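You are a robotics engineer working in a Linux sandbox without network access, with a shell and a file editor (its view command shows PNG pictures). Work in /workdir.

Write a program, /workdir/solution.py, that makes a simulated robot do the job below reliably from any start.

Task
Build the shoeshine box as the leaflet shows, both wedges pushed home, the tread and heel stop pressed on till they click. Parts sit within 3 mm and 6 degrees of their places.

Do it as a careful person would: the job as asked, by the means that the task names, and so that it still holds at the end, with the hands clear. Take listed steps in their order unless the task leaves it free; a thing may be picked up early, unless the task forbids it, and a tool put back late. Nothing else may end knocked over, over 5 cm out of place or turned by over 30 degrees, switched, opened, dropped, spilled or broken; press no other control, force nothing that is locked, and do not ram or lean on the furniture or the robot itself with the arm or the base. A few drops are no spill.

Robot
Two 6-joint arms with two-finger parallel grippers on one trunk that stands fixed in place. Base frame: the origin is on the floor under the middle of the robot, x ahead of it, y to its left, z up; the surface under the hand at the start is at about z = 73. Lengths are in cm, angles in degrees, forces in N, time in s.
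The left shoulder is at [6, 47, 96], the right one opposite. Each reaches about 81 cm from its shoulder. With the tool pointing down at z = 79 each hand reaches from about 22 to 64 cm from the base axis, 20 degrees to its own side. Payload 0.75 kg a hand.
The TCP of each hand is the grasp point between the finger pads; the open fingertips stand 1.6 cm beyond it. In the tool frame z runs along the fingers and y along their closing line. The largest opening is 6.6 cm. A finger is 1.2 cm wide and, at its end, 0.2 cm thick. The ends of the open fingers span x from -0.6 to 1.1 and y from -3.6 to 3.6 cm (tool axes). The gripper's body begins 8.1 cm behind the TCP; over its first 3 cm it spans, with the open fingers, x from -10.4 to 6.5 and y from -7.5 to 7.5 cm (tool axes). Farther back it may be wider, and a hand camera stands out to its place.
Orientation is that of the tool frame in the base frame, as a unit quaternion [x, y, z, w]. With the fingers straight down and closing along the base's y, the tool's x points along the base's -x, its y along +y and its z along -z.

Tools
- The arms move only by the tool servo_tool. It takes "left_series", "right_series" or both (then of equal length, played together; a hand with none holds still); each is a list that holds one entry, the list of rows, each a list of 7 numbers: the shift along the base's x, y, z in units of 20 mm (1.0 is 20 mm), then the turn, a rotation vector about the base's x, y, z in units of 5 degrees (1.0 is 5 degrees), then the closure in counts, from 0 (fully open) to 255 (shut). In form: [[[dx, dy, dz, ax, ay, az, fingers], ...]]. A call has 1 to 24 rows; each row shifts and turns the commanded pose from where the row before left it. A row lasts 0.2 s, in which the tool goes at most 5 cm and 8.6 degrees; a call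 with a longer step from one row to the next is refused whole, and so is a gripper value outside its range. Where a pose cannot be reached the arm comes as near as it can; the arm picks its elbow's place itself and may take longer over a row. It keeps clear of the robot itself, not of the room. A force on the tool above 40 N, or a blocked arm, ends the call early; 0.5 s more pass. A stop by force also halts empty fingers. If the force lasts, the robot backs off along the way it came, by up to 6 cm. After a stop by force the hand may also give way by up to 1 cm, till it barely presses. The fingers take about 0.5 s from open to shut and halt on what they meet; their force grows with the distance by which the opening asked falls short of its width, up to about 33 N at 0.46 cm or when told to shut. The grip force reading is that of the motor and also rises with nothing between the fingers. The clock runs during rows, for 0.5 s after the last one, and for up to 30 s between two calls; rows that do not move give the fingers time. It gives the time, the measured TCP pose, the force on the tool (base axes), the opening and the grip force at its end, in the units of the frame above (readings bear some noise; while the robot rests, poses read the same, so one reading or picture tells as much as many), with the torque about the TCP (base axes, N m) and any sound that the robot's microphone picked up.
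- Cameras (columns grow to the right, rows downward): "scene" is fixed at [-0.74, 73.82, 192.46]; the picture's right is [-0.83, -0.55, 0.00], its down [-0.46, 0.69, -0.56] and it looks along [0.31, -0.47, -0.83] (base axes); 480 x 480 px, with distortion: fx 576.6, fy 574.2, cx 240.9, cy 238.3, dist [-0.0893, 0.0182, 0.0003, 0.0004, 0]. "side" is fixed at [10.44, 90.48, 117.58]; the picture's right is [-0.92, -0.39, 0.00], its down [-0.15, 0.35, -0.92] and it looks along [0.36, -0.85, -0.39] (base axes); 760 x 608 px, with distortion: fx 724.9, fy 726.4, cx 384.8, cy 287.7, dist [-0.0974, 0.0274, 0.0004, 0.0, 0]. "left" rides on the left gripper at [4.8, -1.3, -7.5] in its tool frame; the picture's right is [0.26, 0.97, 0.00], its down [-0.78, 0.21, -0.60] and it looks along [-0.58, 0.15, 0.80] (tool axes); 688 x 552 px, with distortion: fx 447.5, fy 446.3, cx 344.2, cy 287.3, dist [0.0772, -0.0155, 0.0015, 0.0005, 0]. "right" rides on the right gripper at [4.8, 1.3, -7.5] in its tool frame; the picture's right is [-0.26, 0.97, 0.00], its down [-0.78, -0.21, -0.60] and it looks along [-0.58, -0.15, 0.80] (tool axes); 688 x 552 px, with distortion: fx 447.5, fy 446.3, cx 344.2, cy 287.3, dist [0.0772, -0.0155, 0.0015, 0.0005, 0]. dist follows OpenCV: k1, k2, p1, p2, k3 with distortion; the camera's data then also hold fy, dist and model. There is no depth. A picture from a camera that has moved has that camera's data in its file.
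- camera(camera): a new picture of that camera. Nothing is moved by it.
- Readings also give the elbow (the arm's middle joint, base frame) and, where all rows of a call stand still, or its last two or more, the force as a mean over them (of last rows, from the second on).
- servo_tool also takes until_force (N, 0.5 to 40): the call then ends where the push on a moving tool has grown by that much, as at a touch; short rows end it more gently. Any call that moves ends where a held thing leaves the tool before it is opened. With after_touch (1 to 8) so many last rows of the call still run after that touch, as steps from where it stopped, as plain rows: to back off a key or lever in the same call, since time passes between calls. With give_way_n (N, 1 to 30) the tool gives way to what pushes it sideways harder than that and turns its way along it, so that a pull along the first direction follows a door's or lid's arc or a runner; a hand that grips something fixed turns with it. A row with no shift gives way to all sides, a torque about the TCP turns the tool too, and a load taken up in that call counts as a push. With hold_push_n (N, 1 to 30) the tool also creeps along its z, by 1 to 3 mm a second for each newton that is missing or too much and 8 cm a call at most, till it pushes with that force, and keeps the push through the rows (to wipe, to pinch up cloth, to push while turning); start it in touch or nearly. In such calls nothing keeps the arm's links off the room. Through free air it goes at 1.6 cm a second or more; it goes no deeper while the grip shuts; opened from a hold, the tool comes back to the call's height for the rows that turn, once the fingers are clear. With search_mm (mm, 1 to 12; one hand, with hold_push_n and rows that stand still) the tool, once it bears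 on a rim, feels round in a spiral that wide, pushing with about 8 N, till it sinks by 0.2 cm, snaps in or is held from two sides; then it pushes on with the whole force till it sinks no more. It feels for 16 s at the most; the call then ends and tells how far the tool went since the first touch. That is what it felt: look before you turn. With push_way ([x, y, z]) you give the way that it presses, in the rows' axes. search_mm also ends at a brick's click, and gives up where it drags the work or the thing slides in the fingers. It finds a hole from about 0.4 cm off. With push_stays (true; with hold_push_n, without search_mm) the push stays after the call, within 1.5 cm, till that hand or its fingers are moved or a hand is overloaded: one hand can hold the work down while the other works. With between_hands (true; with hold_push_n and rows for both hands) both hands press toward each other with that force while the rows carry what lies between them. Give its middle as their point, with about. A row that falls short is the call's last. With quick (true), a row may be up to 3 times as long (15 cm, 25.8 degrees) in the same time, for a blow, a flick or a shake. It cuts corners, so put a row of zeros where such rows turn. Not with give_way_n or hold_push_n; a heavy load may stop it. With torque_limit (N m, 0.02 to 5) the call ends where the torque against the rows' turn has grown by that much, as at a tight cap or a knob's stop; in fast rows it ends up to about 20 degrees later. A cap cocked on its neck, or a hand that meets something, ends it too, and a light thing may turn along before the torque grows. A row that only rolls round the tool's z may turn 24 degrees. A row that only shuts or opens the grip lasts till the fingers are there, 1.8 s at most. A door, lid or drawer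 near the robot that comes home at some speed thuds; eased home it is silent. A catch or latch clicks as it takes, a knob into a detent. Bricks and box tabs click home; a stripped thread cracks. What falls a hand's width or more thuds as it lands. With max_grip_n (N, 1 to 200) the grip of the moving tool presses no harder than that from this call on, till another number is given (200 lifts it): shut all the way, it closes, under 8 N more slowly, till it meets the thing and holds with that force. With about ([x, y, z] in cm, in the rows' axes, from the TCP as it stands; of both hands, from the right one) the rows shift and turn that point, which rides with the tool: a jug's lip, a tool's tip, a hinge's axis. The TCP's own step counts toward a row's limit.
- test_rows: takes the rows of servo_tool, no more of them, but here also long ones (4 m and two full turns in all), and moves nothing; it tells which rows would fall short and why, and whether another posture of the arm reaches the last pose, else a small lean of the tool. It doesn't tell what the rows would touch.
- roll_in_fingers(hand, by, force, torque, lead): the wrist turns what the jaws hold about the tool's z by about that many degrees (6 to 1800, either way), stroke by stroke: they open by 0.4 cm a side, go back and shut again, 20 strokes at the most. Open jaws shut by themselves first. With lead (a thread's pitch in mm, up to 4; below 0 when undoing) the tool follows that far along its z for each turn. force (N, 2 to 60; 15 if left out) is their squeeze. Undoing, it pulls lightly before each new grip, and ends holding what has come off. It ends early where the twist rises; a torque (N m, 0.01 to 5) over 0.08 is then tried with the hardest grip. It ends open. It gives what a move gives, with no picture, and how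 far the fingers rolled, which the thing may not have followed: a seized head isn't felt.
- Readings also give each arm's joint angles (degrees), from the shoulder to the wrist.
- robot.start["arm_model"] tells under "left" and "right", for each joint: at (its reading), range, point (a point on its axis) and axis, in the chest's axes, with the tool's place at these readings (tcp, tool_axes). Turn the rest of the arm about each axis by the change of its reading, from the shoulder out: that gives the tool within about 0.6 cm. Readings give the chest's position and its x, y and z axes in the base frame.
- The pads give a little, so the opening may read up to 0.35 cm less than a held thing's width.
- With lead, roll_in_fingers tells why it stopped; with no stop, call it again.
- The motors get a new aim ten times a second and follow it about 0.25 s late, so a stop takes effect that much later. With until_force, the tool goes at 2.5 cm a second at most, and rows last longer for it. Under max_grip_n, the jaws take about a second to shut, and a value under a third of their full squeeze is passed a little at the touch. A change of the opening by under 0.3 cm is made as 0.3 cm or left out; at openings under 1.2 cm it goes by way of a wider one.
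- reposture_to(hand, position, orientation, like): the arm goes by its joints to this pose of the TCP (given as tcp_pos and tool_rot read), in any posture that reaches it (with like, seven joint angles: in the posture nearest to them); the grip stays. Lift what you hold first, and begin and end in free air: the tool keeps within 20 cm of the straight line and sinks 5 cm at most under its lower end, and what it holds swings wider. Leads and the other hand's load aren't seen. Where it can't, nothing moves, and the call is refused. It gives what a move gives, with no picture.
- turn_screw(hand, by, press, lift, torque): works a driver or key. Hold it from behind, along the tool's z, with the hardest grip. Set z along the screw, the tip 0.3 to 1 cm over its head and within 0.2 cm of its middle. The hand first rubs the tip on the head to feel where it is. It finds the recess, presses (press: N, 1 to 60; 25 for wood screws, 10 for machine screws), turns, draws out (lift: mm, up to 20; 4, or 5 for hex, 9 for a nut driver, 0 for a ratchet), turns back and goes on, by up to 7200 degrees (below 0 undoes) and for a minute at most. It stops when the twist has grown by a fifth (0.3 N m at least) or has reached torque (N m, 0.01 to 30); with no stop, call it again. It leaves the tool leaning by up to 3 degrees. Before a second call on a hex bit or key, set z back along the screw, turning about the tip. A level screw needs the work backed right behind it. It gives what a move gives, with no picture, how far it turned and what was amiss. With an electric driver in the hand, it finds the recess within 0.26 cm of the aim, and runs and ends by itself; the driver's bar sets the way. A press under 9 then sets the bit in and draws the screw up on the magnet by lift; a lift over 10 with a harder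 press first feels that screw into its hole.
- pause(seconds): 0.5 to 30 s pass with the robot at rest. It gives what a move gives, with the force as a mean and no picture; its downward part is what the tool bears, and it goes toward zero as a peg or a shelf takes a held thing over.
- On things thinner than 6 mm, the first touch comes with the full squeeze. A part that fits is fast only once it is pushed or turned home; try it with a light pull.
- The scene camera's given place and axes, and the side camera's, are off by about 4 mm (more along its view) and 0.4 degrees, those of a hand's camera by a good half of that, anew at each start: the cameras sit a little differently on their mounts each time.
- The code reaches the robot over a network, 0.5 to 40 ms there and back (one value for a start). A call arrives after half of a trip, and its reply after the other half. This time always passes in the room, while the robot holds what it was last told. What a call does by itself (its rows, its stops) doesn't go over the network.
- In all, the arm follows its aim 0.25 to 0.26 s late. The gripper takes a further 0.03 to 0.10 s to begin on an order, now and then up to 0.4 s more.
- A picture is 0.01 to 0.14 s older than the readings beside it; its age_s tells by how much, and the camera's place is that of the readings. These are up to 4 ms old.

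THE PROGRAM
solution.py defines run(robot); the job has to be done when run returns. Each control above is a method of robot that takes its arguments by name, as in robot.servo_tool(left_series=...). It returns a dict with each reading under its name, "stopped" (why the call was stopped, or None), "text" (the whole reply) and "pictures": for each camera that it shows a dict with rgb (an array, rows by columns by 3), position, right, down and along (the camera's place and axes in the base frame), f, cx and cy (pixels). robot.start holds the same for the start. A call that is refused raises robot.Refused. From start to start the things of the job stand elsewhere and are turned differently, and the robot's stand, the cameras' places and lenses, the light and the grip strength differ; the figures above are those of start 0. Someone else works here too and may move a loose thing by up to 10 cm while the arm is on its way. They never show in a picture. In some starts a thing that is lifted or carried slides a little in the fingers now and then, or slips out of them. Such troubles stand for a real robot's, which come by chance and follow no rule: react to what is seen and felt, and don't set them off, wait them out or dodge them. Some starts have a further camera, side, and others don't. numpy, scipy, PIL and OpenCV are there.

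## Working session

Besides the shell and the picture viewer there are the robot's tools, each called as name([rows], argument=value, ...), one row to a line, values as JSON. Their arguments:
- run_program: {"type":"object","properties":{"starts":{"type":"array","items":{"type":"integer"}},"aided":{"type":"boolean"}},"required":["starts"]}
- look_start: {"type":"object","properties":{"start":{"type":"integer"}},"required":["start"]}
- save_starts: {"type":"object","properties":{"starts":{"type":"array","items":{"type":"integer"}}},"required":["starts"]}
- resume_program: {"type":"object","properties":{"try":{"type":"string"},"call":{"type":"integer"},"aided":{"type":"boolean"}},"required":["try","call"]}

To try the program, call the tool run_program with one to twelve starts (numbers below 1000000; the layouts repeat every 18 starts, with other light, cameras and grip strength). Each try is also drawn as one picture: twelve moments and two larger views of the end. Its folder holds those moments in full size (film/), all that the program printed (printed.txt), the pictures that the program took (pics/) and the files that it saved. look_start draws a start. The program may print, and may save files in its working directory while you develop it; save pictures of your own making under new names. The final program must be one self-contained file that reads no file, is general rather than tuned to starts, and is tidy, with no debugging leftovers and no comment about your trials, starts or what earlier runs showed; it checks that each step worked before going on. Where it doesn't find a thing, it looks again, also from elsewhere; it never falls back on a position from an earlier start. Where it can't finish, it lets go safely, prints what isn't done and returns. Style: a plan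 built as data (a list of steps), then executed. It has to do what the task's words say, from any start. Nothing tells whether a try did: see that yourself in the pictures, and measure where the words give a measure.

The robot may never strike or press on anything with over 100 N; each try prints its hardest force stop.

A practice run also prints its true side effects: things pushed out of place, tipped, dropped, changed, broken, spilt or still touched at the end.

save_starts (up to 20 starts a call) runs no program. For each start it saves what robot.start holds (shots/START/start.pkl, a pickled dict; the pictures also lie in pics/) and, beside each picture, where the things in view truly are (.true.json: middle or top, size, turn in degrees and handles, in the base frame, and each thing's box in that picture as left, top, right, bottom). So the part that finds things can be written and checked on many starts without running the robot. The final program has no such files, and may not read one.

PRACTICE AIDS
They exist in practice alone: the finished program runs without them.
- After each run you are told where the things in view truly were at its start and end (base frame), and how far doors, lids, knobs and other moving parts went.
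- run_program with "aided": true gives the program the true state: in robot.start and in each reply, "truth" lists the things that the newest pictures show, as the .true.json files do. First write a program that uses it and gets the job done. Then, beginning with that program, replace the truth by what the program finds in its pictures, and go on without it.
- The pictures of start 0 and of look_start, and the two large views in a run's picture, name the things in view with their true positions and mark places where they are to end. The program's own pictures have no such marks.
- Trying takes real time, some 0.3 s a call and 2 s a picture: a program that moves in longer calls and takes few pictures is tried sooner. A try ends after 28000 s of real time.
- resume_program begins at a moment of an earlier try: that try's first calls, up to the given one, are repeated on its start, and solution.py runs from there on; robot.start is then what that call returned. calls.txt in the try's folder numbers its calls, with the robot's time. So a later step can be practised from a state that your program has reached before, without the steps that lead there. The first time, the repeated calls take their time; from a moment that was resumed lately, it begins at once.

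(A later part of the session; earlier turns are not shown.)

```bash
cd /workdir; cat src/50_workshop.py src/60_assembly.py; cat dev/hooks.py dev/logw.py dev/lab.py dev/build.py
```

```text
# ---------------------------------------------------------------- hands and eyes together

SURVEY = np.array([
    (-25, 5, 95, 10, 110, -30), (25, -15, 120, -45, 65, -105), (45, 0, 115, -60, 65, -110), (60, 5, 100, -45, 45, -110),
    (45, 10, 85, -25, 65, -130), (55, 30, 55, -30, 75, -125), (10, 5, 90, 10, 110, 0), (55, 35, 50, 20, 105, 50),
    (35, 30, 50, 30, 90, 100), (0, -30, 125, 35, 80, 75), (0, 0, 100, 40, 65, 70)], float)
LIFT = 4.5


def note(*words):
    pass


class Lost(Trouble):
    """A thing is not where it was thought to be."""


class Workshop:
    """The robot with what it knows of the table, and its basic skills."""

    def __init__(self, robot):
        self.rig, self.scene = Rig(robot), Scene()
        self.arms = list(self.rig.arms.values())
        self.lens = {}

    @property
    def box(self):
        return [thing for thing in self.scene.things if thing.seat is not None]

    def travel(self, arm, goal):
        other = self.rig.other(arm)
        path = route(self.scene, arm, goal, other)
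        if path is None and not other.held:
            self.park(other)
            path = route(self.scene, arm, goal, other)
        if path is None:
            raise Trouble(f"the {arm.side} arm finds no way")
        self.rig.follow(arm, path, dwell=1)

    def park(self, arm):
        if np.abs(arm.q - PARK).max() > 8:
            path = route(self.scene, arm, PARK, self.rig.other(arm))
            if path is None:
                raise Trouble(f"the {arm.side} arm finds no way back")
            self.rig.follow(arm, path)

    def picture(self, arm):
        self.lens[arm.side] = self.rig.picture(arm)
        return self.lens[arm.side]

    def survey_views(self):
        views = []
        for arm in self.arms:
            for q in SURVEY:
                self.rig.follow(arm, stepped(arm.side, [arm.q, q]), dwell=2)
                views.append(self.picture(arm))
            self.rig.follow(arm, stepped(arm.side, [arm.q, PARK]))
        return views

    def look(self, arm, targets, point, count, views=(), distances=(17, 23, 30)):
        """Adds pictures from those places that tell most about the targets near a point."""
        other, views = self.rig.other(arm), list(views)
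        self.rig.grip(arm, WIDEST)
        postures, costs = vantages(self.scene, arm, other, point, distances)
        some = np.random.default_rng(len(views)).permutation(len(costs))[:45]
        postures, costs = postures[some], costs[some]

        def told(view):
            return np.array([telling(view, thing, self.scene.things, point) for thing in targets])

        readings = [{arm.side: (q - self.rig.calibration[arm.side][:6], WIDEST), other.side: (other.reading, other.opening)}
                    for q in postures]
        gains = [told(self.lens[arm.side].imagined(r, self.rig.calibration)) for r in readings]
        known, wanted = np.eye(6) * 25 + sum(map(told, views)), len(views) + count
        for _ in range(min(len(costs), count + 4)):
            doubts = np.trace(np.linalg.inv(known + np.array(gains)), axis1=-1, axis2=-2)
            best = np.argmin(np.log(doubts).mean(1) + 0.12 * costs)
            costs[best] = np.inf
            path = route(self.scene, arm, postures[best], other)
            if path is not None:
                self.rig.follow(arm, path, dwell=2)
                views.append(self.picture(arm))
                known = known + gains[best]
            if len(views) == wanted:
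                break
        if not views:
            raise Trouble(f"the {arm.side} camera finds no place to look from")
        return views

    def measure(self, views, groups, width=12):
        """Fits the groups to the views. What is held is taken to ride with its hand from view to view."""
        for view in views:
            view.calibrate(self.rig.calibration)
            view.drift = {arm.held: forward(arm.side, view.arms[arm.side].q) @ inverse(arm.tool)
                          for arm in self.arms if arm.held}
        before = [group.things[0].pose for group in groups]
        fit(views, groups, self.scene.things, width)
        for arm in self.arms:
            if arm.held:
                arm.grasp = inverse(arm.tool) @ arm.held.pose
        for group, pose in zip(groups, before):
            note("  fit", group.things[0].kind.name, len(group.things), "views", len(views), "seen %d support %.2f" % (
                group.seen, group.support), twist_to(pose, group.things[0].pose))

    def sight(self, views, thing, shift=0.3):
        """Measures a loose thing anew."""
        flat = thing.kind.reach > 7
        group = Group([thing], lying(shift, 1.0, 0.08, 0.4) if flat else lying(shift, 3.0, 0.08, 1.5))
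        before = thing.pose
        self.measure(views, [group], 14)
        if group.support < 0.35 and group.seen > 15:
            thing.pose = before
            raise Lost(f"the {thing.kind.name} is not where it was", thing)

    def in_hand(self, arm, shift=0.2, swing=2.5):
        return Group([arm.held], spread(arm.tool, (shift, 0.06, shift), (swing / 3, swing, swing / 3)), arm.tool[:3, 3])

    def reach_for(self, arm, thing, grasp):
        """Closes the fingers on a thing, after a last look from just above it."""
        self.travel(arm, solve(arm.side, backed(thing.pose @ grasp.pose)))
        self.sight([self.picture(arm)], thing, 0.08)
        self.rig.grip(arm, grasp.opening)
        goal = thing.pose @ grasp.pose
        self.rig.settle(arm, backed(goal, 3), within=(0.12, 0.12, 0.3))
        self.rig.settle(arm, backed(goal, 0.6), within=(0.12, 0.12, 0.2), step=0.7)
        self.rig.settle(arm, goal, within=(0.15, 0.15, 0.1), step=0.4, tries=3)
        note("  at grasp", twist_to(goal, arm.tool))
        self.rig.grip(arm, 0)
        note("  closed", arm.opening, grasp.width, twist_to(goal, arm.tool))
        if not -0.45 < arm.opening - grasp.width < 0.2:
            self.let_go(arm, grasp.opening)
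            raise Lost(f"the fingers missed the {thing.kind.name}", thing)
        miss = inverse(arm.tool) @ goal
        squared = frame(spin(spin_of(miss[:3, :3]) * Y), miss[:3, 3] * (1, 0, 1))
        arm.held, arm.grasp = thing, squared @ inverse(grasp.pose)

    def take(self, arm, thing, grasp):
        self.reach_for(arm, thing, grasp)
        self.rig.slide(arm, shifted(arm.tool, 1.0 * Z), 0.35)
        self.rig.slide(arm, shifted(thing.pose @ inverse(arm.grasp), (LIFT - 1) * Z), 0.8)

    def let_go(self, arm, opening):
        arm.held = None
        self.rig.grip(arm, opening)
        self.rig.slide(arm, backed(arm.tool), 0.8)

    def set_down(self, arm, pose, opening):
        self.travel(arm, solve(arm.side, shifted(pose, 3 * Z) @ inverse(arm.grasp)))
        self.measure([self.picture(arm)], [self.in_hand(arm, 0.1, 2)])
        goal = pose @ inverse(arm.grasp)
        self.rig.settle(arm, shifted(goal, 0.6 * Z), within=(0.3, 0.3, 0.15))
        self.rig.slide(arm, shifted(goal, -0.1 * Z), 0.25)
        arm.held.pose = pose
        self.let_go(arm, opening)


# ---------------------------------------------------------------- putting parts into their seats

@dataclass
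class Joint:
    """How a kind of part goes in: onto which kind, touching it where, and along which way of its own.

    Counted back along that way from the seat, it hovers at clear, meets its mate at entry and is let go at rest.
    """
    onto: Kind
    touches: list
    clear: float
    entry: float
    rest: float = 0.0
    way: np.ndarray = field(default_factory=lambda: -Z)


JOINTS = {
    END: Joint(FLOOR, [(3.5, 0, 0), (-3.5, 0, 0)], 3.2, 1.2),
    SIDE: Joint(END, [(11.5, 0, 3.5), (-11.5, 0, 3.5)], 8.8, 3.4),
    DIVIDER: Joint(SIDE, [(6.2, 0, 3.5), (-6.2, 0, 3.5)], 9.0, 3.5),
    BRIDGE: Joint(END, [(11.5, 0, 4.0), (-11.5, 0, 4.0)], 6.3, 4.3),
    WEDGE: Joint(END, [(-0.8, 0, 0.5), (0.4, 0, 0.5)], 5.4, 3.6, 0.6, X),
    PILLAR: Joint(BRIDGE, [(0, 0, 0)], 3.0, 1.0),
    FOOTREST: Joint(PILLAR, [(5, 0, 0.5), (-5, 0, 0.5)], 3.0, 1.0),
    TREAD: Joint(FOOTREST, [(2.2, 0, 0), (-2.2, 0, 0)], 2.8, 0.8),
    HEEL: Joint(FOOTREST, [(1.3, 0, 0), (-1.3, 0, 0)], 2.8, 0.8),
}


def mates(shop, kind, seat):
    """For each touch of a part in this seat, the part of the box that it touches there."""
    built = [thing for thing in shop.box if thing.kind is JOINTS[kind].onto]
    return [min(built, key=lambda thing: np.linalg.norm(thing.seat[:3, 3] - point))
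            for point in carry(seat, JOINTS[kind].touches)]


def target(shop, kind, seat):
    """The pose in which a part fits its mates as they truly stand."""
    touches = carry(seat, JOINTS[kind].touches)
    frames = [mate.pose @ inverse(mate.seat) for mate in mates(shop, kind, seat)]
    points = np.array([carry(pose, point) for pose, point in zip(frames, touches)])
    yaw = heading(frames[0])
    if len(points) > 1:
        is_now, should = (np.degrees(np.arctan2(*(p[0] - p[1])[1::-1])) for p in (points, touches))
        yaw = is_now - should
    return frame(place=points.mean(0)) @ at(yaw=yaw) @ frame(place=-touches.mean(0)) @ seat


def drawn_back(kind, pose, far):
    """A part's pose so far before its seat. One that slides in sideways is kept a little above its bed."""
    way = JOINTS[kind].way
    return pose @ frame(place=-far * way + (1 + way[2]) * np.clip(0.1 * (far - 1), 0, 0.4) * Z)


def seat_shifts(kind, pose):
    return [drawn_back(kind, pose, far)[:3, 3] - pose[:3, 3] for far in (JOINTS[kind].entry, JOINTS[kind].clear)]


def twinned(kind, pose):
    return pose @ np.array(kind.twins)


def best_transfer(shop, thing, pose, shifts):
    """The cheapest (cost, arm, grasp, pose to take it in, pose to bring it to) for moving a thing to a pose."""
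    kind, found = thing.kind, []
    starts, ends = twinned(kind, thing.pose), twinned(kind, pose)
    for arm in shop.arms:
        rough = [hold_costs(shop.scene, arm, GRASPS[kind], poses, s).min(0) for poses, s in ((starts, [LIFT * Z]), (ends, shifts))]
        choices = [grasp for grasp, cost in zip(GRASPS[kind], sum(rough)) if np.isfinite(cost)]
        if choices:
            taking = hold_costs(shop.scene, arm, choices, starts, [LIFT * Z], shop.scene.things)
            giving = hold_costs(shop.scene, arm, choices, ends, shifts, shop.scene.but(thing))
            costs = taking.min(0) + giving.min(0) + [grasp.cost for grasp in choices]
            g = costs.argmin()
            found.append((costs[g], arm, choices[g], starts[taking[:, g].argmin()], ends[giving[:, g].argmin()]))
    return min(found, key=lambda option: option[0], default=(np.inf, None, None, None, None))


def measure_box(shop, views, own=(), groups=(), shift=0.25):
    """Measures the box as a whole, and then some of its parts each on its own."""
    whole = Group(shop.box, lying(shift, 3 * shift, 0.05, 0.1))
    shop.measure(views, [whole, *groups])
    if whole.support < 0.35:
        raise Lost("the box is not where it was", shop.box[0])
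    singles = [Group([thing], lying(0.06, 0.4, 0.04, 0.3)) for thing in own]
    shop.measure(views, singles + [Group(g.things, g.spread / 3) for g in groups], 4)


def insert(shop, arm, seat):
    """Brings the part that an arm holds into its seat."""
    rig, part, eye = shop.rig, arm.held, shop.rig.other(arm)
    kind, joint = part.kind, JOINTS[part.kind]
    own = list(dict.fromkeys(mates(shop, kind, seat)))

    def tool_at(far):
        return drawn_back(kind, target(shop, kind, seat), far) @ inverse(arm.grasp)

    def tip():
        return carry(part.pose, np.mean(joint.touches, 0))

    def left():
        goal = target(shop, kind, seat)
        return (carry(goal, np.mean(joint.touches, 0)) - tip()) @ goal[:3, :3] @ joint.way

    def off():
        goal = drawn_back(kind, target(shop, kind, seat), left())
        return (carry(part.pose, joint.touches) - carry(goal, joint.touches)) @ goal[:3, :3]

    shop.travel(arm, solve(arm.side, tool_at(joint.clear)))
    point = (tip() + carry(target(shop, kind, seat), np.mean(joint.touches, 0))) / 2
    views = shop.look(eye, [part, *own], point, 2, [shop.picture(arm)])
    measure_box(shop, views, own, [shop.in_hand(arm)])
    note("  hover", off().ravel())
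    rig.settle(arm, tool_at(joint.clear), tip(), (0.15, 0.15, 0.3))
    for attempt in range(6):
        rig.settle(arm, tool_at(joint.entry + 0.35), tip(), (0.06, 0.06, 0.2), 0.8)
        note("  mouth", left(), off().ravel())
        views = (views if attempt == 0 else shop.look(eye, [part, *own], tip(), 1)) + [shop.picture(arm), shop.picture(eye)]
        measure_box(shop, views, own, [shop.in_hand(arm, 0.08, 1)], 0.08)
        note("  mouth seen", left(), off().ravel())
        if np.abs(off()).max() > 0.07:
            rig.settle(arm, tool_at(joint.entry + 0.35), tip(), (0.05, 0.05, 0.2))
            note("  mouth", left(), off().ravel())
        rig.slide(arm, tool_at(max(joint.entry - 0.8, 0)), 0.2)
        note("  pecked", left(), off().ravel(), rig.reply[arm.side + "_wrist_force"])
        if left() < joint.entry - 0.4:
            break
    else:
        raise Trouble(f"the {kind.name} does not go in")
    for _ in range(8):
        if left() < joint.rest + 0.08:
            break
        before = left()
        rig.slide(arm, tool_at(max(left() - 1.2, joint.rest - 0.3)), 0.3)
        note("  pushed", left(), off().ravel(), rig.reply[arm.side + "_wrist_force"], [k for k in rig.reply if "sound" in k])
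        if left() > before - 0.05:
            break
    part.seat = seat


def mount(shop, kind, seat):
    """Takes a loose part of this kind and puts it into its seat."""
    joint = JOINTS[kind]
    pose = target(shop, kind, seat)
    loose = [thing for thing in shop.scene.of(kind) if thing.seat is None]
    options = [best_transfer(shop, thing, drawn_back(kind, pose, joint.rest), seat_shifts(kind, pose)) for thing in loose]
    part, (cost, arm, *_) = min(zip(loose, options), key=lambda pair: pair[1][0])
    if not np.isfinite(cost):
        raise Trouble(f"no grasp takes the {kind.name} to its seat")
    shop.sight(shop.look(arm, [part], part.middle, 2), part)
    cost, arm, grasp, part.pose, end = best_transfer(shop, part, drawn_back(kind, pose, joint.rest), seat_shifts(kind, pose))
    note(" grasp", arm.side, "cost %.1f" % cost, grasp.width, "lean", (part.pose @ grasp.pose)[:3, 2], (end @ grasp.pose)[:3, 2], solve(arm.side, end @ grasp.pose))
    shop.take(arm, part, grasp)
    twin = inverse(end) @ drawn_back(kind, pose, joint.rest)
    part.pose, arm.grasp = part.pose @ twin, arm.grasp @ twin
    insert(shop, arm, seat)
    shop.let_go(arm, grasp.opening)
    views = shop.look(shop.rig.other(arm), [part], part.middle, 1, [shop.picture(arm), shop.picture(shop.rig.other(arm))])
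    shop.measure(views, [Group([thing for thing in shop.box if thing is not part], lying(0.2, 0.6, 0.05, 0.1)), Group([part], lying(0.15, 1, 0.2, 1))])
    note(" SEATED", kind.name, twist_to(target(shop, kind, seat), part.pose))
import types, io, os, traceback
NAMES={'box floor':FLOOR,'red side board':SIDE,'divider':DIVIDER,'end board':END,'bridge board':BRIDGE,'red wedge':WEDGE,'pillar':PILLAR,'footrest':FOOTREST,'brass heel stop':HEEL,'rubber tread':TREAD,'board stand':RACK,'fittings board':TRAY}
def true_things(truth):
    out=[]
    for t in truth:
        k=NAMES.get(t['name'])
        if k is None: continue
        R=turn(Z,t['yaw'])@(turn(X,t['tilt']) if k is HEEL else np.eye(3)); p=np.array(t['centre'])-R@k.middle
        if k in(RACK,TRAY): p=np.r_[t['centre'][:2],73]
        out.append(Thing(k,frame(R,p)))
    return out
KINDS={k.name:k for k in list(globals().values()) if isinstance(k,Kind)}
CLASSES={k:v for k,v in list(globals().items()) if isinstance(v,type) and v.__module__==__name__}
class P(pickle.Pickler):
    def persistent_id(s,o):
        if isinstance(o,Kind): return 'K'+o.name
        if isinstance(o,Log): return 'R'
        if isinstance(o,type) and CLASSES.get(o.__name__) is o: return 'C'+o.__name__
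    def reducer_override(s,o):
        if CLASSES.get(type(o).__name__) is type(o) and not isinstance(o,(Kind,Log)): return (object.__new__,(type(o),),{k:(v if k!='rgb' else np.zeros(v.shape[:2]+(0,),np.uint8)) for k,v in o.__dict__.items() if k!='reply'})
        return NotImplemented
class U(pickle.Unpickler):
    def persistent_load(s,i): return KINDS[i[1:]] if i[0]=='K' else CLASSES[i[1:]] if i[0]=='C' else s.robot
LOG=[None]
def note(*w):
    r=LOG[0]; print('%4d'%(r.n if r else 0),*[round(float(a),2) if isinstance(a,(float,np.floating)) else a for a in w])
def checkpoint(shop,label):
    n=LOG[0].n; note('==== checkpoint',label,'clock',shop.rig.reply['clock'],'cpu %.0f'%time.process_time())
    with open(f'ck{n}.pkl','wb') as f: P(f).dump((shop,label))
def restore(path,robot=None):
    u=U(open(path,'rb')); u.robot=robot; return u.load()
def begin(robot,resume=None):
    sys.stdout=open('out.txt','w',buffering=1); LOG[0]=r=Log(robot)
    if not resume: return Workshop(r),None
    run,n=resume; shop,label=restore(f'/workdir/runs/{run}/ck{n}.pkl',r); r.n=n; shop.rig.call('pause',seconds=0.5)
    return shop,label
import pickle, sys, time
cv2.setNumThreads(1); np.set_printoptions(precision=2,suppress=True,linewidth=200)
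class Log:
    def __init__(s,robot):
        s.robot=robot; s.start=robot.start; s.Refused=robot.Refused; s.f=open('log.pkl','wb'); s.n=0; s.truth={}
        s.put('start',{},robot.start)
    def put(s,name,kw,r):
        r=dict(r)
        for t in r.get('truth',[]): s.truth.setdefault((t['name'],tuple(np.round(np.array(t['centre'])/1.0))),t)
        if name=='camera': r.pop('text',None)
        r['pictures']={c:{k:(v if k!='rgb' else cv2.imencode('.jpg',v[...,::-1],[cv2.IMWRITE_JPEG_QUALITY,97,cv2.IMWRITE_JPEG_SAMPLING_FACTOR,cv2.IMWRITE_JPEG_SAMPLING_FACTOR_444])[1]) for k,v in p.items()} for c,p in r['pictures'].items()}
        pickle.dump((name,kw,r),s.f); s.f.flush()
    def __getattr__(s,name):
        def call(**kw):
            r=getattr(s.robot,name)(**kw); s.n+=1; s.put(name,kw,r); return r
        return call
import glob, pickle, time, sys
_src=''.join(open(f).read() for f in sorted(glob.glob('/workdir/src/*.py')))
open('/tmp/_all.py','w').write(_src); exec(compile(_src,'/tmp/_all.py','exec'))
np.set_printoptions(precision=2,suppress=True,linewidth=170); cv2.setNumThreads(1)
def readlog(path):
    out=[]
    with open(path,'rb') as f:
        while True:
            try: out.append(pickle.load(f))
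            except (EOFError,pickle.UnpicklingError): return out
def srun(s): return f"{'007' if s<9 else '008'}_start{s}"
def readq(r,h):
    q=solve(h,frame(Rotation.from_quat(r[h+'_tool_rot']).as_matrix(),r[h+'_tcp_pos']))
    return np.array(r[h+'_joint angles'])[[0,1,3,4,5,6]] if np.isnan(q).any() else q
ZERO={h:np.zeros(12) for h in SIDES}
def load(run,cal=ZERO):
    L=readlog(f'/workdir/runs/{run}/log.pkl'); V=[]; last=L[0][2]; truth={}
    for n,kw,r in L:
        if 'left_tcp_pos' in r: last=r
        for t in r.get('truth',[]): truth.setdefault((t['name'],tuple(np.round(np.array(t['centre'])/1.0))),t)
        for c,p in r['pictures'].items():
            if c in SIDES and n!='start':
                p=dict(p,rgb=cv2.imdecode(p['rgb'],1)[...,::-1].copy()); V.append(View(c,p,{h:(readq(last,h),last[h+'_opening']) for h in SIDES},cal))
    return V,list(truth.values())
NAMES={'box floor':FLOOR,'red side board':SIDE,'divider':DIVIDER,'end board':END,'bridge board':BRIDGE,'red wedge':WEDGE,'pillar':PILLAR,'footrest':FOOTREST,'brass heel stop':HEEL,'rubber tread':TREAD,'board stand':RACK,'fittings board':TRAY}
def true_things(truth):
    out=[]
    for t in truth:
        k=NAMES.get(t['name'])
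        if k is None: continue
        R=turn(Z,t['yaw'])@(turn(X,t['tilt']) if k is HEEL else np.eye(3)); p=np.array(t['centre'])-R@k.middle
        if k in(RACK,TRAY): p=np.r_[t['centre'][:2],73]
        th=Thing(k,frame(R,p)); th.truth=t; out.append(th)
    return out
def overlay(v,things,scale=1,others=None,gamma=1):
    im=cv2.resize((255*(v.rgb[...,::-1]/255)**gamma).astype(np.uint8),None,fx=scale,fy=scale,interpolation=cv2.INTER_CUBIC)
    for t in things:
        P=outline(v,t,others or things,2000)[0]
        for u in v.project(P)[0]: cv2.circle(im,tuple(int(round(a)) for a in (u+.5)*scale-.5),0 if scale<2 else 1,(0,255,0) if t.kind.colour!='grey' else (255,0,255),-1)
    return im
def sheet(ims,cols,scale=1,path='/tmp/a.png'):
    H=max(i.shape[0] for i in ims); W=max(i.shape[1] for i in ims)
    ims=[cv2.copyMakeBorder(i,0,H-i.shape[0],0,W-i.shape[1],0) for i in ims]
    if scale!=1: ims=[cv2.resize(i,None,fx=scale,fy=scale,interpolation=cv2.INTER_AREA if scale<1 else cv2.INTER_CUBIC) for i in ims]
    while len(ims)%cols: ims.append(ims[0]*0)
    cv2.imwrite(path,np.vstack([np.hstack(ims[k:k+cols]) for k in range(0,len(ims),cols)]))
exec(open('/workdir/dev/logw.py').read()); exec(open('/workdir/dev/hooks.py').read())
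def runviews(run,cal,first=0):
    """call number -> View"""
    L=readlog(f'/workdir/runs/{run}/log.pkl'); V={}; last=L[0][2]
    for i,(n,kw,r) in enumerate(L):
        if 'left_tcp_pos' in r: last=r
        for c,p in r['pictures'].items():
            if c in SIDES and n!='start':
                p=dict(p,rgb=cv2.imdecode(p['rgb'],1)[...,::-1].copy()); V[i+first]=View(c,p,{h:(readq(last,h),last[h+'_opening']) for h in SIDES},cal)
    return V
def fingers(v,im,scale=1):
    for h,a in v.arms.items():
        for s in (1,-1):
            P=carry(forward(h,a.q),(finger_points(np.linspace(1.6,-3.9,12))+Y*a.opening/2)*(1,s,1)); u,ok=v.project(P)
            for p in u[ok]: cv2.circle(im,tuple(int(round(b)) for b in (p+.5)*scale-.5),1,(0,255,255),-1)
    return im
def crop(v,im,point,r,scale=1):
    u=((v.project(np.array([point]))[0][0]+.5)*scale).astype(int); r=int(r*scale); im=cv2.copyMakeBorder(im,2*r+900,2*r+900,2*r+900,2*r+900,0); u+=2*r+900
    return im[u[1]-r:u[1]+r,u[0]-r:u[0]+r]
import glob, sys
src=''.join(open(f).read() for f in sorted(glob.glob('/workdir/src/*.py')))
for extra in sys.argv[1:]: src+='\n\n'+open(extra).read()
open('/workdir/solution.py','w').write(src); compile(src,'solution.py','exec')
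```

```bash
cd /workdir; cat /tmp/e2.py; ls runs; ls /tmp/*.py; ls runs/012_start17 | head -30; cat /tmp/ls.py
```

```text
RESUME=None
def survey(shop):
    rig=shop.rig
    for a in shop.arms:
        rig.slide(a,frame(a.tool[:3,:3],[*a.tool[:2,3],107]),2); rig.follow(a,stepped(a.side,[a.q,PARK])); rig.anchor(a)
    V=shop.survey_views(); rig.calibration.update(calibrate_by_texture(V))
    T=shop.scene.things=true_things(LOG[0].truth.values())
    for w in (12,6):
        for v in V: v.calibrate(rig.calibration)
        G=[Group([t],lying(.25,1.0,.02,.05)) for t in T if t.kind in(FLOOR,SIDE,DIVIDER,END,BRIDGE,FOOTREST)]
        fit(V,G,T,w,calibration=rig.calibration,most=80); note(np.array([g.support for g in G]),rig.calibration)
    f=shop.scene.of(FLOOR)[0]; f.seat=frame()
    if f.pose[1,0]<0: f.pose=f.pose@at(yaw=180)
STEPS=[(survey,),(mount,END,at(-11.5,0,1.7,90)),(mount,END,at(11.5,0,1.7,90)),(mount,SIDE,at(0,-6.2,1.7)),(mount,SIDE,at(0,6.2,1.7)),(mount,DIVIDER,at(-3.8,0,1.7,90)),(mount,DIVIDER,at(3.8,0,1.7,90))]
def run(robot):
    shop,label=begin(robot,RESUME)
    try:
        for k,(f,*a) in enumerate(STEPS):
            if k<(label or 0): continue
            checkpoint(shop,k); f(shop,*a)
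        checkpoint(shop,k+1)
    except Exception: traceback.print_exc(file=sys.stdout)
002_start0
003_start0
003_start17
004_start17
005_start17
006_start0
006_start17
007_start0
007_start1
007_start2
007_start3
007_start4
007_start5
007_start6
007_start7
007_start8
008_start10
008_start11
008_start12
008_start13
008_start14
008_start15
008_start16
008_start17
008_start9
009_start3
010_start0
010_start17
011_start17
012_start17
/tmp/_all.py
/tmp/design.py
/tmp/e1.py
/tmp/e2.py
/tmp/e3.py
/tmp/fit1.py
/tmp/gm.py
/tmp/id1.py
/tmp/id2.py
/tmp/id3.py
/tmp/lay.py
/tmp/ls.py
/tmp/maps.py
/tmp/r2.py
/tmp/r3.py
/tmp/rect.py
/tmp/reg.py
/tmp/reg2.py
/tmp/site.py
/tmp/t.py
/tmp/t1.py
calls.txt
film
film.png
log.pkl
out.txt
pics
printed.txt
solution.py
import json,pickle,glob
for s in range(18):
    d=pickle.load(open(f'shots/{s}/start.pkl','rb'))
    t=json.load(open(f'shots/{s}/pics/000_scene.true.json'))
    print('==',s,list(d['pictures']),d['left_tcp_pos'],d['right_tcp_pos'],d['chest position'],d['pictures']['scene']['position'],d['pictures']['side']['position'] if 'side' in d['pictures'] else None, d['arm_model']['left']['point'][1])
    for th in t['things']:
        print('   ',th['name'].ljust(16),th['centre'],th['size'],th['yaw'],th['tilt'],th['foot_top_z'], {k:v for k,v in th.items() if k not in('name','centre','size','yaw','tilt','foot_top_z','box')} or '')
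```

View /workdir/start0/pics/000_scene.png

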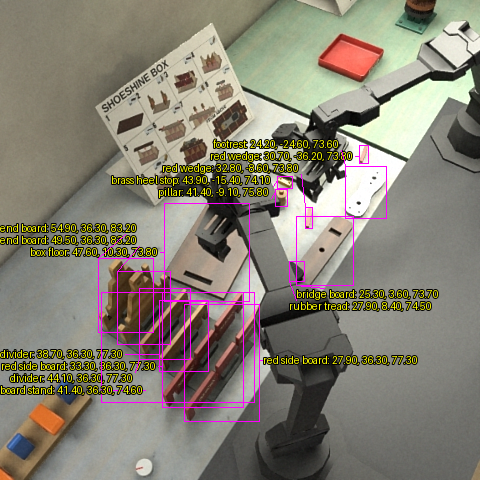

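View /tmp/map17.png

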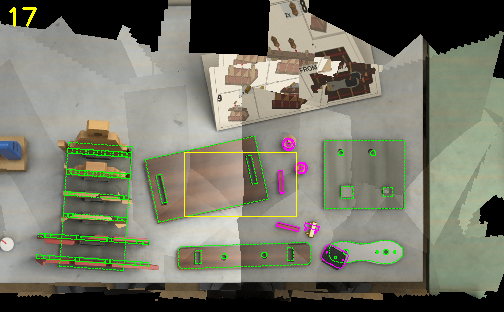

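```bash
cd /workdir; python /tmp/ls.py | awk '/== 17/,0' | cut -c1-200; cat /tmp/maps.py; cat runs/012_start17/out.txt | head -60
```

```text
== 17 ['scene', 'right', 'left', 'side'] [39.07, 23.72, 96.67] [34.56, -6.89, 98.97] [-0.01, -0.01, 96.0] [ 68.77  61.44 162.15] [  29.32 -121.24  123.6 ] [6.0, 47.0, 0.0]
    box floor        [45.2, 8.3, 73.8] [28.0, 16.0, 1.7] 102.0 0 [73.0, 74.7] 
    red side board   [24.9, 36.9, 77.3] [28.0, 0.9, 7.0] -94.0 0 [73.8, 80.8] 
    red side board   [30.3, 36.5, 77.3] [28.0, 0.9, 7.0] -94.0 0 [73.8, 80.8] 
    divider          [35.7, 36.2, 77.3] [16.0, 0.9, 7.0] -94.0 0 [73.8, 80.8] 
    divider          [41.1, 35.8, 77.3] [16.0, 0.9, 7.0] -94.0 0 [73.8, 80.8] 
    end board        [46.5, 35.4, 83.2] [16.0, 1.2, 18.9] -94.0 0 [73.8, 92.7] 
    end board        [51.8, 35.1, 83.2] [16.0, 1.2, 18.9] -94.0 0 [73.8, 92.7] 
    bridge board     [26.1, -1.1, 73.7] [33.0, 5.5, 1.4] -88.0 0 [73.0, 74.4] 
    red wedge        [44.5, -10.3, 73.8] [5.6, 1.0, 1.6] -175.0 0 [73.0, 74.6] 
    pillar           [48.0, -15.3, 75.8] [3.0, 3.0, 5.6] -39.0 0 [73.0, 78.6] 
    red wedge        [33.3, -12.0, 73.8] [5.6, 1.0, 1.6] 76.0 0 [73.0, 74.6] 
    pillar           [53.9, -12.1, 75.8] [3.0, 3.0, 5.6] -167.0 0 [73.0, 78.6] 
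    footrest         [27.0, -31.5, 73.6] [18.4, 5.8, 1.2] -90.0 0 [73.0, 74.2] 
    brass heel stop  [32.9, -17.8, 73.7] [1.4, 4.0, 2.2] 74.0 90 [73.0, 74.4] 
    rubber tread     [25.9, -23.7, 74.6] [6.2, 4.4, 1.6] 63.0 14 [72.9, 76.3] 
    board stand      [38.4, 36.0, 74.6] [16.0, 31.0, 3.2] -94.0 0 [73.0, 76.2] 
import os; os.environ['OMP_NUM_THREADS']=os.environ['OPENBLAS_NUM_THREADS']='1'
exec(open('/workdir/dev/lab.py').read())
S=4
xs=np.arange(90,12,-1/S); ys=np.arange(60,-66,-1/S)
G=np.stack([*np.meshgrid(xs,ys,indexing='ij'),np.full((len(xs),len(ys)),73.5)],-1)
for s in eval(sys.argv[1]):
    cal=pickle.load(open(f'/tmp/cal{s}.pkl','rb'))[1]
    V,truth=load(srun(s),cal); best=np.zeros(G.shape[:2]); im=np.zeros(G.shape,np.uint8)
    for v in V:
        u,ok=v.project(G); ok&=sample(v.open_pixels(),u)>0
        d=v.eye-G; w=ok*(d[...,2]/np.linalg.norm(d,axis=-1))**3
        m=w>best; im[m]=sample(v.rgb,u)[m][:,::-1]; best[m]=w[m]
    for t in true_things(truth):
        P=carry(t.pose,t.kind.edges[:,:3])
        for p in P: cv2.circle(im,(int((60-p[1])*S),int((90-p[0])*S)),0,(0,255,0) if t.kind.reach>5 else (255,0,255))
    cv2.rectangle(im,(int((60-14)*S),int((90-52)*S)),(int((60+14)*S),int((90-36)*S)),(0,255,255),1)
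    cv2.putText(im,str(s),(5,25),0,0.8,(0,255,255),2); cv2.imwrite(f'/tmp/map{s}.png',im)
  62 [-0.17 -0.96 -0.21] 0.89
  66 pic
  69 pic
  70 [ 0.15 -0.88 -0.45] 0.52
  73 pic
  76 pic
  78 0.9 [-0.01 -0.1   1.   -0.18  0.22 -0.02] [0.1, -0.3, -1.7]
  79 0.8 [ 0.03 -0.05  0.98  0.    0.04 -0.03] [-5.0, -7.4, -1.7]
  80 0.7 [-0.01 -0.09  0.84 -0.18  0.21 -0.03] [-1.5, -1.8, -1.8]
  81 0.6 [ 0.02 -0.02  0.61 -0.    0.03  0.05] [0.7, 1.1, -0.5]
  82 0.5 [ 0.01 -0.03  0.61 -0.04  0.14  0.06] [1.2, 2.6, -2.2]
  83 0.4 [ 0.05  0.03  0.57  0.26 -0.    0.05] [2.1, 3.6, 0.0]
  84 0.3 [ 0.04 -0.02  0.42  0.14 -0.05  0.04] [-0.4, -0.6, -0.8]
  85 0.2 [ 0.04 -0.02  0.34  0.14 -0.05  0.03] [0.9, 1.9, -1.7]
  86 0.1 [ 0.08  0.08  0.18  0.14 -0.05  0.03] [-0.5, 0.8, -1.9]
  87 0.0 [ 0.08  0.08  0.17  0.14 -0.05  0.03] [0.9, 1.2, -2.8]
  88 -0.1 [ 0.08  0.07  0.17  0.14 -0.05  0.03] [5.1, 8.6, -1.3]
  89 -0.2 [ 0.08  0.07  0.17  0.25 -0.01  0.03] [4.8, 6.6, 2.2]
  90 pic
```

```bash
cd /workdir; cat /tmp/e3.py; cat /tmp/fit1.py; cat dev/sfm.py; cat runs/012_start17/calls.txt | tail -40 | cut -c1-150; cat runs/011_start17/out.txt | head -70
```

```text
def run(robot):
    shop,label=begin(robot,('010_start17',56)); rig=shop.rig; L,a=shop.arms
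    try:
        G=pointing(-Z,unit([-1,1,0]),np.array([34,-4,73.]),73)
        rig.grip(a,0); shop.travel(a,solve(a.side,shifted(G,4*Z))); rig.settle(a,shifted(G,1.2*Z))
        tip=carry(a.tool,[0,0,1.6])
        Q,C=vantages(shop.scene,L,a,tip,(16,20,25)); eyes=(forward('left',Q)@camera_mount('left'))[:,:3,3]; d=unit(tip-eyes)
        for want in (unit([-.7,-.7,-.4]),unit([.6,-.7,-.4])):
            k=(d@want-.02*C).argmax(); note(d[k],C[k]); shop.travel(L,Q[k]); rig.call('pause',seconds=1); shop.picture(L); note('pic')
            rig.grip(a,6.6); rig.call('pause',seconds=1); shop.picture(L); note('pic'); rig.grip(a,0)
        for dz in np.arange(.9,-.3,-.1):
            rig.slide(a,shifted(G,dz*Z),.1); note(round(dz,1),twist_to(G,a.tool),rig.reply['right_mean force'] if 'right_mean force' in rig.reply else rig.reply['right_wrist_force'])
            if twist_to(G,a.tool)[2]>dz+.35: break
        shop.picture(L); note('pic'); rig.slide(a,shifted(G,3*Z))
    except Exception: traceback.print_exc(file=sys.stdout)
import sys; sys.path.insert(0,'/workdir/dev')
from kin import *
from scipy.optimize import least_squares
np.set_printoptions(precision=2,suppress=True,linewidth=170)
for run in ('003_start0','003_start17'):
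  V,I,J,xa,xb,sz=pickle.load(open(f'/tmp/sfm_{run}.pkl','rb'))
  for v in V:
    v['q']=ik(v['h'],v['T']) if ik(v['h'],v['T']) is not None else v['q']
    T,P,A=fk(v['h'],v['q'],True); v['X']=inv(T)@v['C']
    ms=[(0.8,(P[1]+P[2])/2,1),(0.55,(P[2]+P[3])/2,2),(0.9,apply(T,[0.5,0,-11]),5)]
    v['tau']=np.array([sum(np.cross((c-P[j])/100,[0,0,-9.81*m])@A[j] for m,c,l in ms if l>=j) for j in range(6)])
  a=np.c_[xa,np.ones(len(xa))]; b=np.c_[xb,np.ones(len(xa))]
  def cams(x):
    out=[]
    for v in V:
        y=x[:24] if v['h']=='left' else x[24:]
        out.append(fk(v['h'],v['q']+y[:6]+y[6:12]*v['tau'])@frame(rot(np.radians(y[12:15])),y[15:18])@v['X']@frame(rot(np.radians(y[18:21])),y[21:24]))
    return np.array(out)
  def epi(C):
    ra=np.einsum('nij,nj->ni',C[I,:3,:3],a); rb=np.einsum('nij,nj->ni',C[J,:3,:3],b); t=C[J,:3,3]-C[I,:3,3]
    na=np.cross(t,rb); nb=np.cross(t,ra)
    return 447*(ra*na).sum(1)/np.sqrt((na*na).sum(1)+(nb*nb).sum(1))
  for name,sg in [('offs',[3]*6+[1e-3]*6+[1e-3]*6+[.3]*3+[.2]*3),('tool',[1e-3]*12+[4]*3+[.5]*3+[.3]*3+[.2]*3),('offs+sag',[3]*6+[1,1,1,3,3,3]+[1e-3]*6+[.3]*3+[.2]*3),('all',[3]*6+[1,1,1,3,3,3]+[4]*3+[.5]*3+[.3]*3+[.2]*3)]:
    sg=np.tile(sg,2); x=np.zeros(48)
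    for fs in (10,3,1):
        x=least_squares(lambda x:np.r_[np.arcsinh(epi(cams(x*sg))/fs)*.3,x],x,max_nfev=8).x
    e=epi(cams(x*sg)); print(run,name,'med',np.median(np.abs(e))); print((x*sg).reshape(2,24))
import sys; sys.path.insert(0,'/workdir/dev')
from sheet import *
import scipy.sparse as sp, scipy.sparse.linalg as spl
np.set_printoptions(precision=2,suppress=True,linewidth=170)
run=sys.argv[1]
L=readlog(f'/workdir/runs/{run}/log.pkl'); V=[]; last=L[0][2]
for n,kw,r in L:
    if 'left_tcp_pos' in r: last=r
    for c,p in r['pictures'].items():
        if c in SIGN: V.append(dict(h=c,p=p,C=campose(p),q=joints(last,c),T=pose(last,c),F=last[c+'_wrist_force'],M=last[c+'_torque']))
mask={}
for h in SIGN:
    m=np.percentile([rgb(v['p']).max(2) for v in V if v['h']==h][::2],70,axis=0)<75
    mask[h]=(cv2.dilate(m.astype(np.uint8),np.ones((21,21)))==0).astype(np.uint8)
sift=cv2.SIFT_create(1500,contrastThreshold=0.008,edgeThreshold=8)
for v in V:
    p=v['p']; g=cv2.GaussianBlur(cv2.cvtColor(rgb(p),cv2.COLOR_RGB2GRAY),(0,0),0.8)
    k,d=sift.detectAndCompute(g,mask[v['h']]); u=np.array([a.pt for a in k])-0.25
    K=np.array([[p['f'],0,p['cx']],[0,p['fy'],p['cy']],[0,0,1]])
    v['x']=cv2.undistortPoints(u[:,None],K,np.array(p['dist']))[:,0]; v['d']=np.sqrt(d/d.sum(1,keepdims=True)).astype(np.float32); v['s']=np.array([a.size for a in k])
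    ray=np.c_[v['x'],np.ones(len(u))]@v['C'][:3,:3].T; v['g']=v['C'][:3,3]+ray*((74-v['C'][2,3])/np.minimum(ray[:,2],-0.05))[:,None]
pairs=[]
for i in range(len(V)):
    for j in range(i):
        a,b=V[i],V[j]
        if np.linalg.norm(np.median(a['g'],0)-np.median(b['g'],0))>30: continue
        S=a['d']@b['d'].T; o=np.argmax(S,1); s1=S[np.arange(len(o)),o]; back=np.argmax(S,0); S[np.arange(len(o)),o]=0; s2=S.max(1)
        ok=(np.sqrt(2-2*s1+1e-6)<0.75*np.sqrt(2-2*s2+1e-6))&(back[o]==np.arange(len(o)))&(np.linalg.norm(a['g']-b['g'][o],axis=1)<25)
        ia=np.flatnonzero(ok); ib=o[ok]
        if len(ia)<14: continue
        E,inl=cv2.findEssentialMat(a['x'][ia],b['x'][ib],np.eye(3),cv2.RANSAC,0.999,1.0/447)
        if inl is None or inl.sum()<14: continue
        inl=inl.ravel()>0; pairs.append((i,j,ia[inl],ib[inl]))
print(len(pairs),'pairs')
I=np.concatenate([[i]*len(a) for i,j,a,b in pairs]); J=np.concatenate([[j]*len(a) for i,j,a,b in pairs])
xa=np.concatenate([V[i]['x'][a] for i,j,a,b in pairs]); xb=np.concatenate([V[j]['x'][b] for i,j,a,b in pairs])
sz=np.concatenate([V[i]['s'][a]+V[j]['s'][b] for i,j,a,b in pairs])/2
for v in V: v.pop('d'); v.pop('g'); v.pop('p')
pickle.dump((V,I,J,xa,xb,sz),open(f'/tmp/sfm_{run}.pkl','wb')); print(len(I),np.bincount(np.r_[I,J]))
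52 102.6 s servo_tool
53 102.6 s camera
54 105.5 s servo_tool
55 105.5 s camera
56 109.5 s servo_tool
57 110.5 s pause
58 111.8 s servo_tool
59 117.2 s servo_tool
60 118.3 s servo_tool
61 120.0 s servo_tool
62 121.3 s servo_tool
63 126.9 s servo_tool
64 129.1 s servo_tool
65 130.6 s pause
66 130.6 s camera
67 131.9 s servo_tool
68 133.4 s pause
69 133.4 s camera
70 134.8 s servo_tool
71 138.3 s servo_tool
72 139.8 s pause
73 139.8 s camera
74 141.2 s servo_tool
75 142.7 s pause
76 142.7 s camera
77 144.0 s servo_tool
78 146.2 s servo_tool
79 147.9 s servo_tool
80 149.8 s servo_tool
81 151.5 s servo_tool
82 153.1 s servo_tool
83 154.8 s servo_tool
84 156.5 s servo_tool
85 158.2 s servo_tool
86 159.9 s servo_tool
87 161.7 s servo_tool
88 163.4 s servo_tool
89 165.5 s servo_tool
90 165.5 s camera
91 167.3 s servo_tool
  62 above off [-0.08  0.04  0.45  0.    0.15  0.01] dq [ 0.05  0.03  0.01  0.29  0.01 -0.24] F [ 4.7  0.7 -4.3] tau [-0.34  0.3  -1.59  0.06 -0.38  0.12] None
  63 press 0.0 off [ 0.1   0.02  0.42 -0.03 -0.03  0.42] dq [-0.1  -0.88 -0.11  6.35  0.45 -6.91] F [-5.16 -2.56  5.6 ] tau [-0.13 -0.51  1.87 -0.09  0.68 -0.14] None
  64 press 0.5 off [ 0.12  0.02  0.39 -0.24 -0.7  -0.  ] dq [ 0.3  -1.92  0.28  5.7   0.97 -5.62] F [-19.28  -3.95  25.09] tau [ 0.47 -3.    6.    0.35  1.58  0.1 ] None
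  65 press 1.0 off [ 0.07  0.12  0.39 -0.41 -0.78  0.12] dq [ 0.32 -0.57 -0.3  -0.3   0.05  0.39] F [-16.1  -2.5  15.9] tau [ 0.94 -1.34  5.31  0.16  0.67 -0.08] stopped in row 2 (right hand): the force on the tool passed its limit at 50 N (the readings are from after the stop); the commanded pose is now the measured one
  66 press 1.5 off [ 0.03  0.1   0.38 -0.49 -1.27 -0.13] dq [ 0.32 -0.57 -0.3  -0.3   0.06  0.39] F [-27.89  -3.89  31.33] tau [ 1.56 -3.71  8.36  0.48  0.49  0.11] stopped in row 3 (right hand): the force on the tool passed its limit at 52 N (the readings are from after the stop); the commanded pose is now the measured one
  67 press 2.0 off [ 0.01  0.09  0.33 -0.67 -1.45 -0.3 ] dq [ 0.32 -0.57 -0.3  -0.3   0.07  0.39] F [-6.4 -1.2  9.8] tau [ 0.17 -1.46  1.75  0.23  0.09  0.14] stopped in row 2 (right hand): the force on the tool passed its limit at 48 N (the readings are from after the stop); the commanded pose is now the measured one
  68 press 2.5 off [ 0.03  0.12  0.37 -0.67 -1.69 -0.3 ] dq [ 0.32 -0.57 -0.3  -0.3   0.07  0.39] F [-5.4 -0.2  8. ] tau [ 0.4  -1.18  1.4   0.22 -0.2   0.13] stopped in row 2 (right hand): the force on the tool passed its limit at 50 N (the readings are from after the stop); the commanded pose is now the measured one
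  69 above off [ 0.19  0.29  0.79 -0.02 -0.54  0.53] dq [ 0.27 -0.25 -0.1  -0.15  0.12  0.09] F [-2.2 -0.2 -0.6] tau [ 0.18  0.74  1.21 -0.06  0.4  -0.1 ] None
  70 hold off [ 0.3   0.24  0.38 -0.02 -1.96 -0.43] dq [  0.67   0.76   0.51 -22.35  -0.45  23.59] F [-11.39  -2.3   11.46] tau [ 0.62 -0.99  3.81  0.04  0.07 -0.12] stopped in row 5 (right hand): the force on the tool passed its limit at 57 N (the readings are from after the stop); the commanded pose is now the measured one
  70 [('stopped', 'stopped in row 5 (right hand): the force on the tool passed its limit at 57 N (the readings are from after the stop); the commanded pose is now the measured one'), ('clock', 130.1), ('right_tcp_pos', [35.56, -36.98, 74.89]), ('right_tool_rot', [-0.015, 0.987, 0.012, 0.157]), ('right_wrist_force', [-5.7, -2.2, 7.3]), ('right_mean force', [-11.39, -2.3, 11.46]), ('right_torque', [0.08, 0.22, 0.16]), ('right_opening', 0.0), ('right_finger_force', 0.0), ('right_joint angles', [22.1, 19.5, 0.0, 141.8, -75.4, 5.4, 94.9]), ('right_elbow', [20.51, -41.11, 122.31]), ("right joints allow a turn about the tool's z of", [90.0, -270.0]), ('stops so far', '5, the hardest at 57 N'), ('stopped in row 5 (right hand)', 'the force on the tool passed its limit at 57 N (the readings are from after the stop); the commanded pose is now the measured one')]
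  71 after off [ 0.29  0.26  0.42  0.01 -1.94 -0.43] dq [  0.67   0.66   0.5  -21.45  -0.45  22.69] F [-4.73 -1.6   4.65] tau [ 0.11 -0.33  1.7  -0.03  0.17 -0.1 ] None
  72 lifted off [-0.18  0.46  3.11  0.73 -0.26 -0.19] dq [ 0.47  0.96  0.46 -7.25 -1.68  8.36] F [ 7.32  2.37 -7.68] tau [ 0.16  0.65 -2.45 -0.19 -1.29 -0.11] None
  77 above off [ 0.01  0.07  0.57  0.09  0.03 -0.02] dq [ 0.02 -0.04 -0.04  0.07  0.07 -0.02] F [-4.4 -2.1  0.2] tau [-0.07  0.74  1.87 -0.02  0.83 -0.03] None
  78 press 0.0 off [ 0.17  0.15  0.4   0.41 -0.33 -0.03] dq [-0.02 -0.5  -0.13  0.37  0.15 -0.26] F [-1.45 -0.39  4.75] tau [ 0.13 -1.32  0.01 -0.09  0.64 -0.06] None
  79 press 0.5 off [ 0.21  0.16  0.36  0.39 -0.56 -0.04] dq [ 0.03 -1.17 -0.05  0.21  0.53 -0.09] F [-5.32 -1.72 15.36] tau [ 0.19 -4.84 -0.37 -0.02  1.49 -0.02] None
  80 press 1.0 off [ 0.24  0.17  0.34  0.51 -0.57 -0.04] dq [-0.03 -1.83 -0.07  0.38  1.15 -0.27] F [-7.43 -2.6  27.91] tau [ 0.21 -9.31 -1.69  0.01  2.18 -0.04] None
  81 press 1.5 off [ 0.23  0.21  0.37  0.64 -0.46 -0.14] dq [ 0.02 -0.74 -0.28  0.08 -0.16 -0.02] F [-8.89 -3.98 36.07] tau [ -0.19 -13.25  -3.5   -0.01   1.62   0.1 ] stopped in row 3 (right hand): the force on the tool passed its limit at 40 N (the readings are from after the stop); the commanded pose is now the measured one
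  82 press 2.0 off [ 0.38  0.23  0.38  0.73 -0.92 -0.04] dq [ 0.02 -0.74 -0.28  0.08 -0.16 -0.02] F [-14.79  -5.94  31.4 ] tau [  0.02 -10.19  -0.05   0.11   2.74   0.08] stopped in row 3 (right hand): the force on the tool passed its limit at 40 N (the readings are from after the stop); the commanded pose is now the measured one
  83 press 2.5 off [ 0.42  0.24  0.39  0.72 -1.04 -0.04] dq [ 0.02 -0.74 -0.28  0.08 -0.16 -0.02] F [-18.03  -7.69  40.28] tau [ -0.13 -13.29  -0.47   0.06   3.3    0.08] stopped in row 3 (right hand): the force on the tool passed its limit at 40 N (the readings are from after the stop); the commanded pose is now the measured one
  84 above off [ 0.33  0.21  0.8   0.53 -0.79 -0.02] dq [-0.   -0.19 -0.1   0.15 -0.24 -0.1 ] F [ 5.3  2.2 -3.4] tau [-0.09  0.65 -1.34  0.11 -0.77  0.08] None
  85 hold off [ 0.74  0.32  0.36  0.91 -1.85 -0.06] dq [-0.05  0.45 -0.14  0.07 -1.98 -0.05] F [-2.93 -0.62 14.11] tau [ 0.15 -4.64 -1.02  0.18  1.17  0.06] None
  85 [('stopped', None), ('clock', 153.3), ('right_tcp_pos', [45.0, -30.75, 76.02]), ('right_tool_rot', [-0.009, 0.999, -0.005, 0.03]), ('right_wrist_force', [-5.0, -2.6, 20.0]), ('right_mean force', [-2.93, -0.62, 14.11]), ('right_torque', [-0.16, 0.73, -0.08]), ('right_opening', 0.02), ('right_finger_force', 0.8), ('right_joint angles', [23.5, 32.2, 0.0, 105.6, -3.0, 39.2, 24.6]), ('right_elbow', [25.3, -38.6, 118.21]), ("right joints allow a turn about the tool's z of", [150.0, -200.0]), ('stops so far', '8, the hardest at 57 N')]
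  86 after off [ 0.74  0.31  0.35  0.89 -2.09 -0.07] dq [-0.    0.38  0.05 -0.1  -2.3   0.13] F [-5.24 -2.2  20.68] tau [-0.08 -6.87 -1.26  0.07  1.63  0.05] None
  87 lifted off [ 0.31  0.16  1.81  0.58 -0.77  0.15] dq [-0.07  2.36  0.34 -0.01 -3.23 -0.06] F [ 7.62  3.77 -8.05] tau [ 0.27  1.43 -2.15 -0.01 -2.01 -0.03] None
  91 above off [ 0.07  0.03  0.6   0.12 -0.23  0.33] dq [-0.04 -0.03 -0.01  0.46 -0.07 -0.7 ] F [-10.6  -3.7   3.9] tau [ 0.76 -0.27  2.61 -0.08  1.16 -0.09] None
  92 press 0.0 off [ 0.1   0.02  0.54  0.14 -0.23  0.36] dq [-0.12 -0.62  0.04  0.7   0.38 -1.04] F [-9.65 -3.96 11.23] tau [ 0.53 -3.75  0.87 -0.1   1.18 -0.13] None
  93 press 0.5 off [ 0.12  0.08  0.57  0.28 -0.33  0.02] dq [-0.02 -1.29  0.18 -0.07  0.69  0.14] F [-16.14  -7.43  19.23] tau [ 0.28 -6.79  1.11  0.1   1.62  0.06] None
  94 press 1.0 off [ 0.13  0.05  0.48  0.15 -0.37  0.03] dq [-0.02 -1.86  0.33 -0.75  1.1   0.73] F [-22.55 -11.37  25.97] tau [-0.11 -8.88  2.    0.03  2.38  0.04] None
  95 press 1.5 off [ 0.2   0.11  0.63  0.12 -0.55 -0.08] dq [ 0.09 -0.76 -0.31 -0.35 -0.23  0.31] F [-1.8 -1.1  3.3] tau [-0.18 -1.52 -0.32  0.12 -0.04  0.11] stopped in row 2 (right hand): the force on the tool passed its limit at 40 N (the readings are from after the stop); the commanded pose is now the measured one
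  96 press 2.0 off [ 0.47  0.27  0.57  0.43 -1.59 -0.21] dq [ 0.09 -0.77 -0.31 -0.35 -0.24  0.31] F [-18.21  -8.57  22.82] tau [ 0.08 -9.    0.21  0.16  0.96  0.13] stopped in row 3 (right hand): the force on the tool passed its limit at 40 N (the readings are from after the stop); the commanded pose is now the measured one
  97 press 2.5 off [ 0.63  0.35  0.58  0.68 -1.74 -0.17] dq [ 0.09 -0.77 -0.31 -0.35 -0.24  0.31] F [-26.15 -12.54  26.37] tau [ 0.1  -9.06  2.53  0.08  2.23  0.08] stopped in row 3 (right hand): the force on the tool passed its limit at 40 N (the readings are from after the stop); the commanded pose is now the measured one
  98 above off [ 0.21  0.28  1.09  0.45 -1.11  0.19] dq [ 0.1  -0.31  0.12  0.24 -0.47 -0.28] F [ 1.   0.8 -1.6] tau [ 0.24  0.8   0.18 -0.08  0.1  -0.09] None
  99 hold off [ 0.39  0.33  0.52  0.79 -1.58  0.26] dq [ 0.    0.59 -0.08  1.84 -1.67 -1.98] F [-14.74  -6.71  13.79] tau [ 0.4  -4.07  2.17 -0.1   1.77 -0.09] None
  99 [('stopped', None), ('clock', 174.7), ('right_tcp_pos', [57.98, -21.53, 74.96]), ('right_tool_rot', [0.018, 0.96, 0.143, 0.242]), ('right_wrist_force', [-22.3, -10.1, 20.9]), ('right_mean force', [-14.74, -6.71, 13.79]), ('right_torque', [-0.22, 0.45, 0.13]), ('right_opening', 0.02), ('right_finger_force', 0.6), ('right_joint angles', [25.3, 45.7, 0.0, 88.5, 10.1, 13.5, 18.3]), ('right_elbow', [29.19, -36.09, 112.7]), ("right joints allow a turn about the tool's z of", [160.0, -190.0]), ('stops so far', '11, the hardest at 57 N')]
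 100 after off [ 0.43  0.35  0.54  0.73 -1.58  0.36] dq [ 0.01  0.64 -0.24  1.73 -1.52 -1.97] F [-21.25  -9.12  20.68] tau [ 0.82 -6.69  2.46 -0.09  2.15 -0.12] None
 101 lifted off [ 0.08  0.19  1.16  0.13 -0.31  0.2 ] dq [ 0.04  3.34 -0.48  1.04 -2.64 -1.13] F [ 6.58  2.59 -9.33] tau [-0.39  3.57 -0.    0.04 -0.62  0.06] None
```

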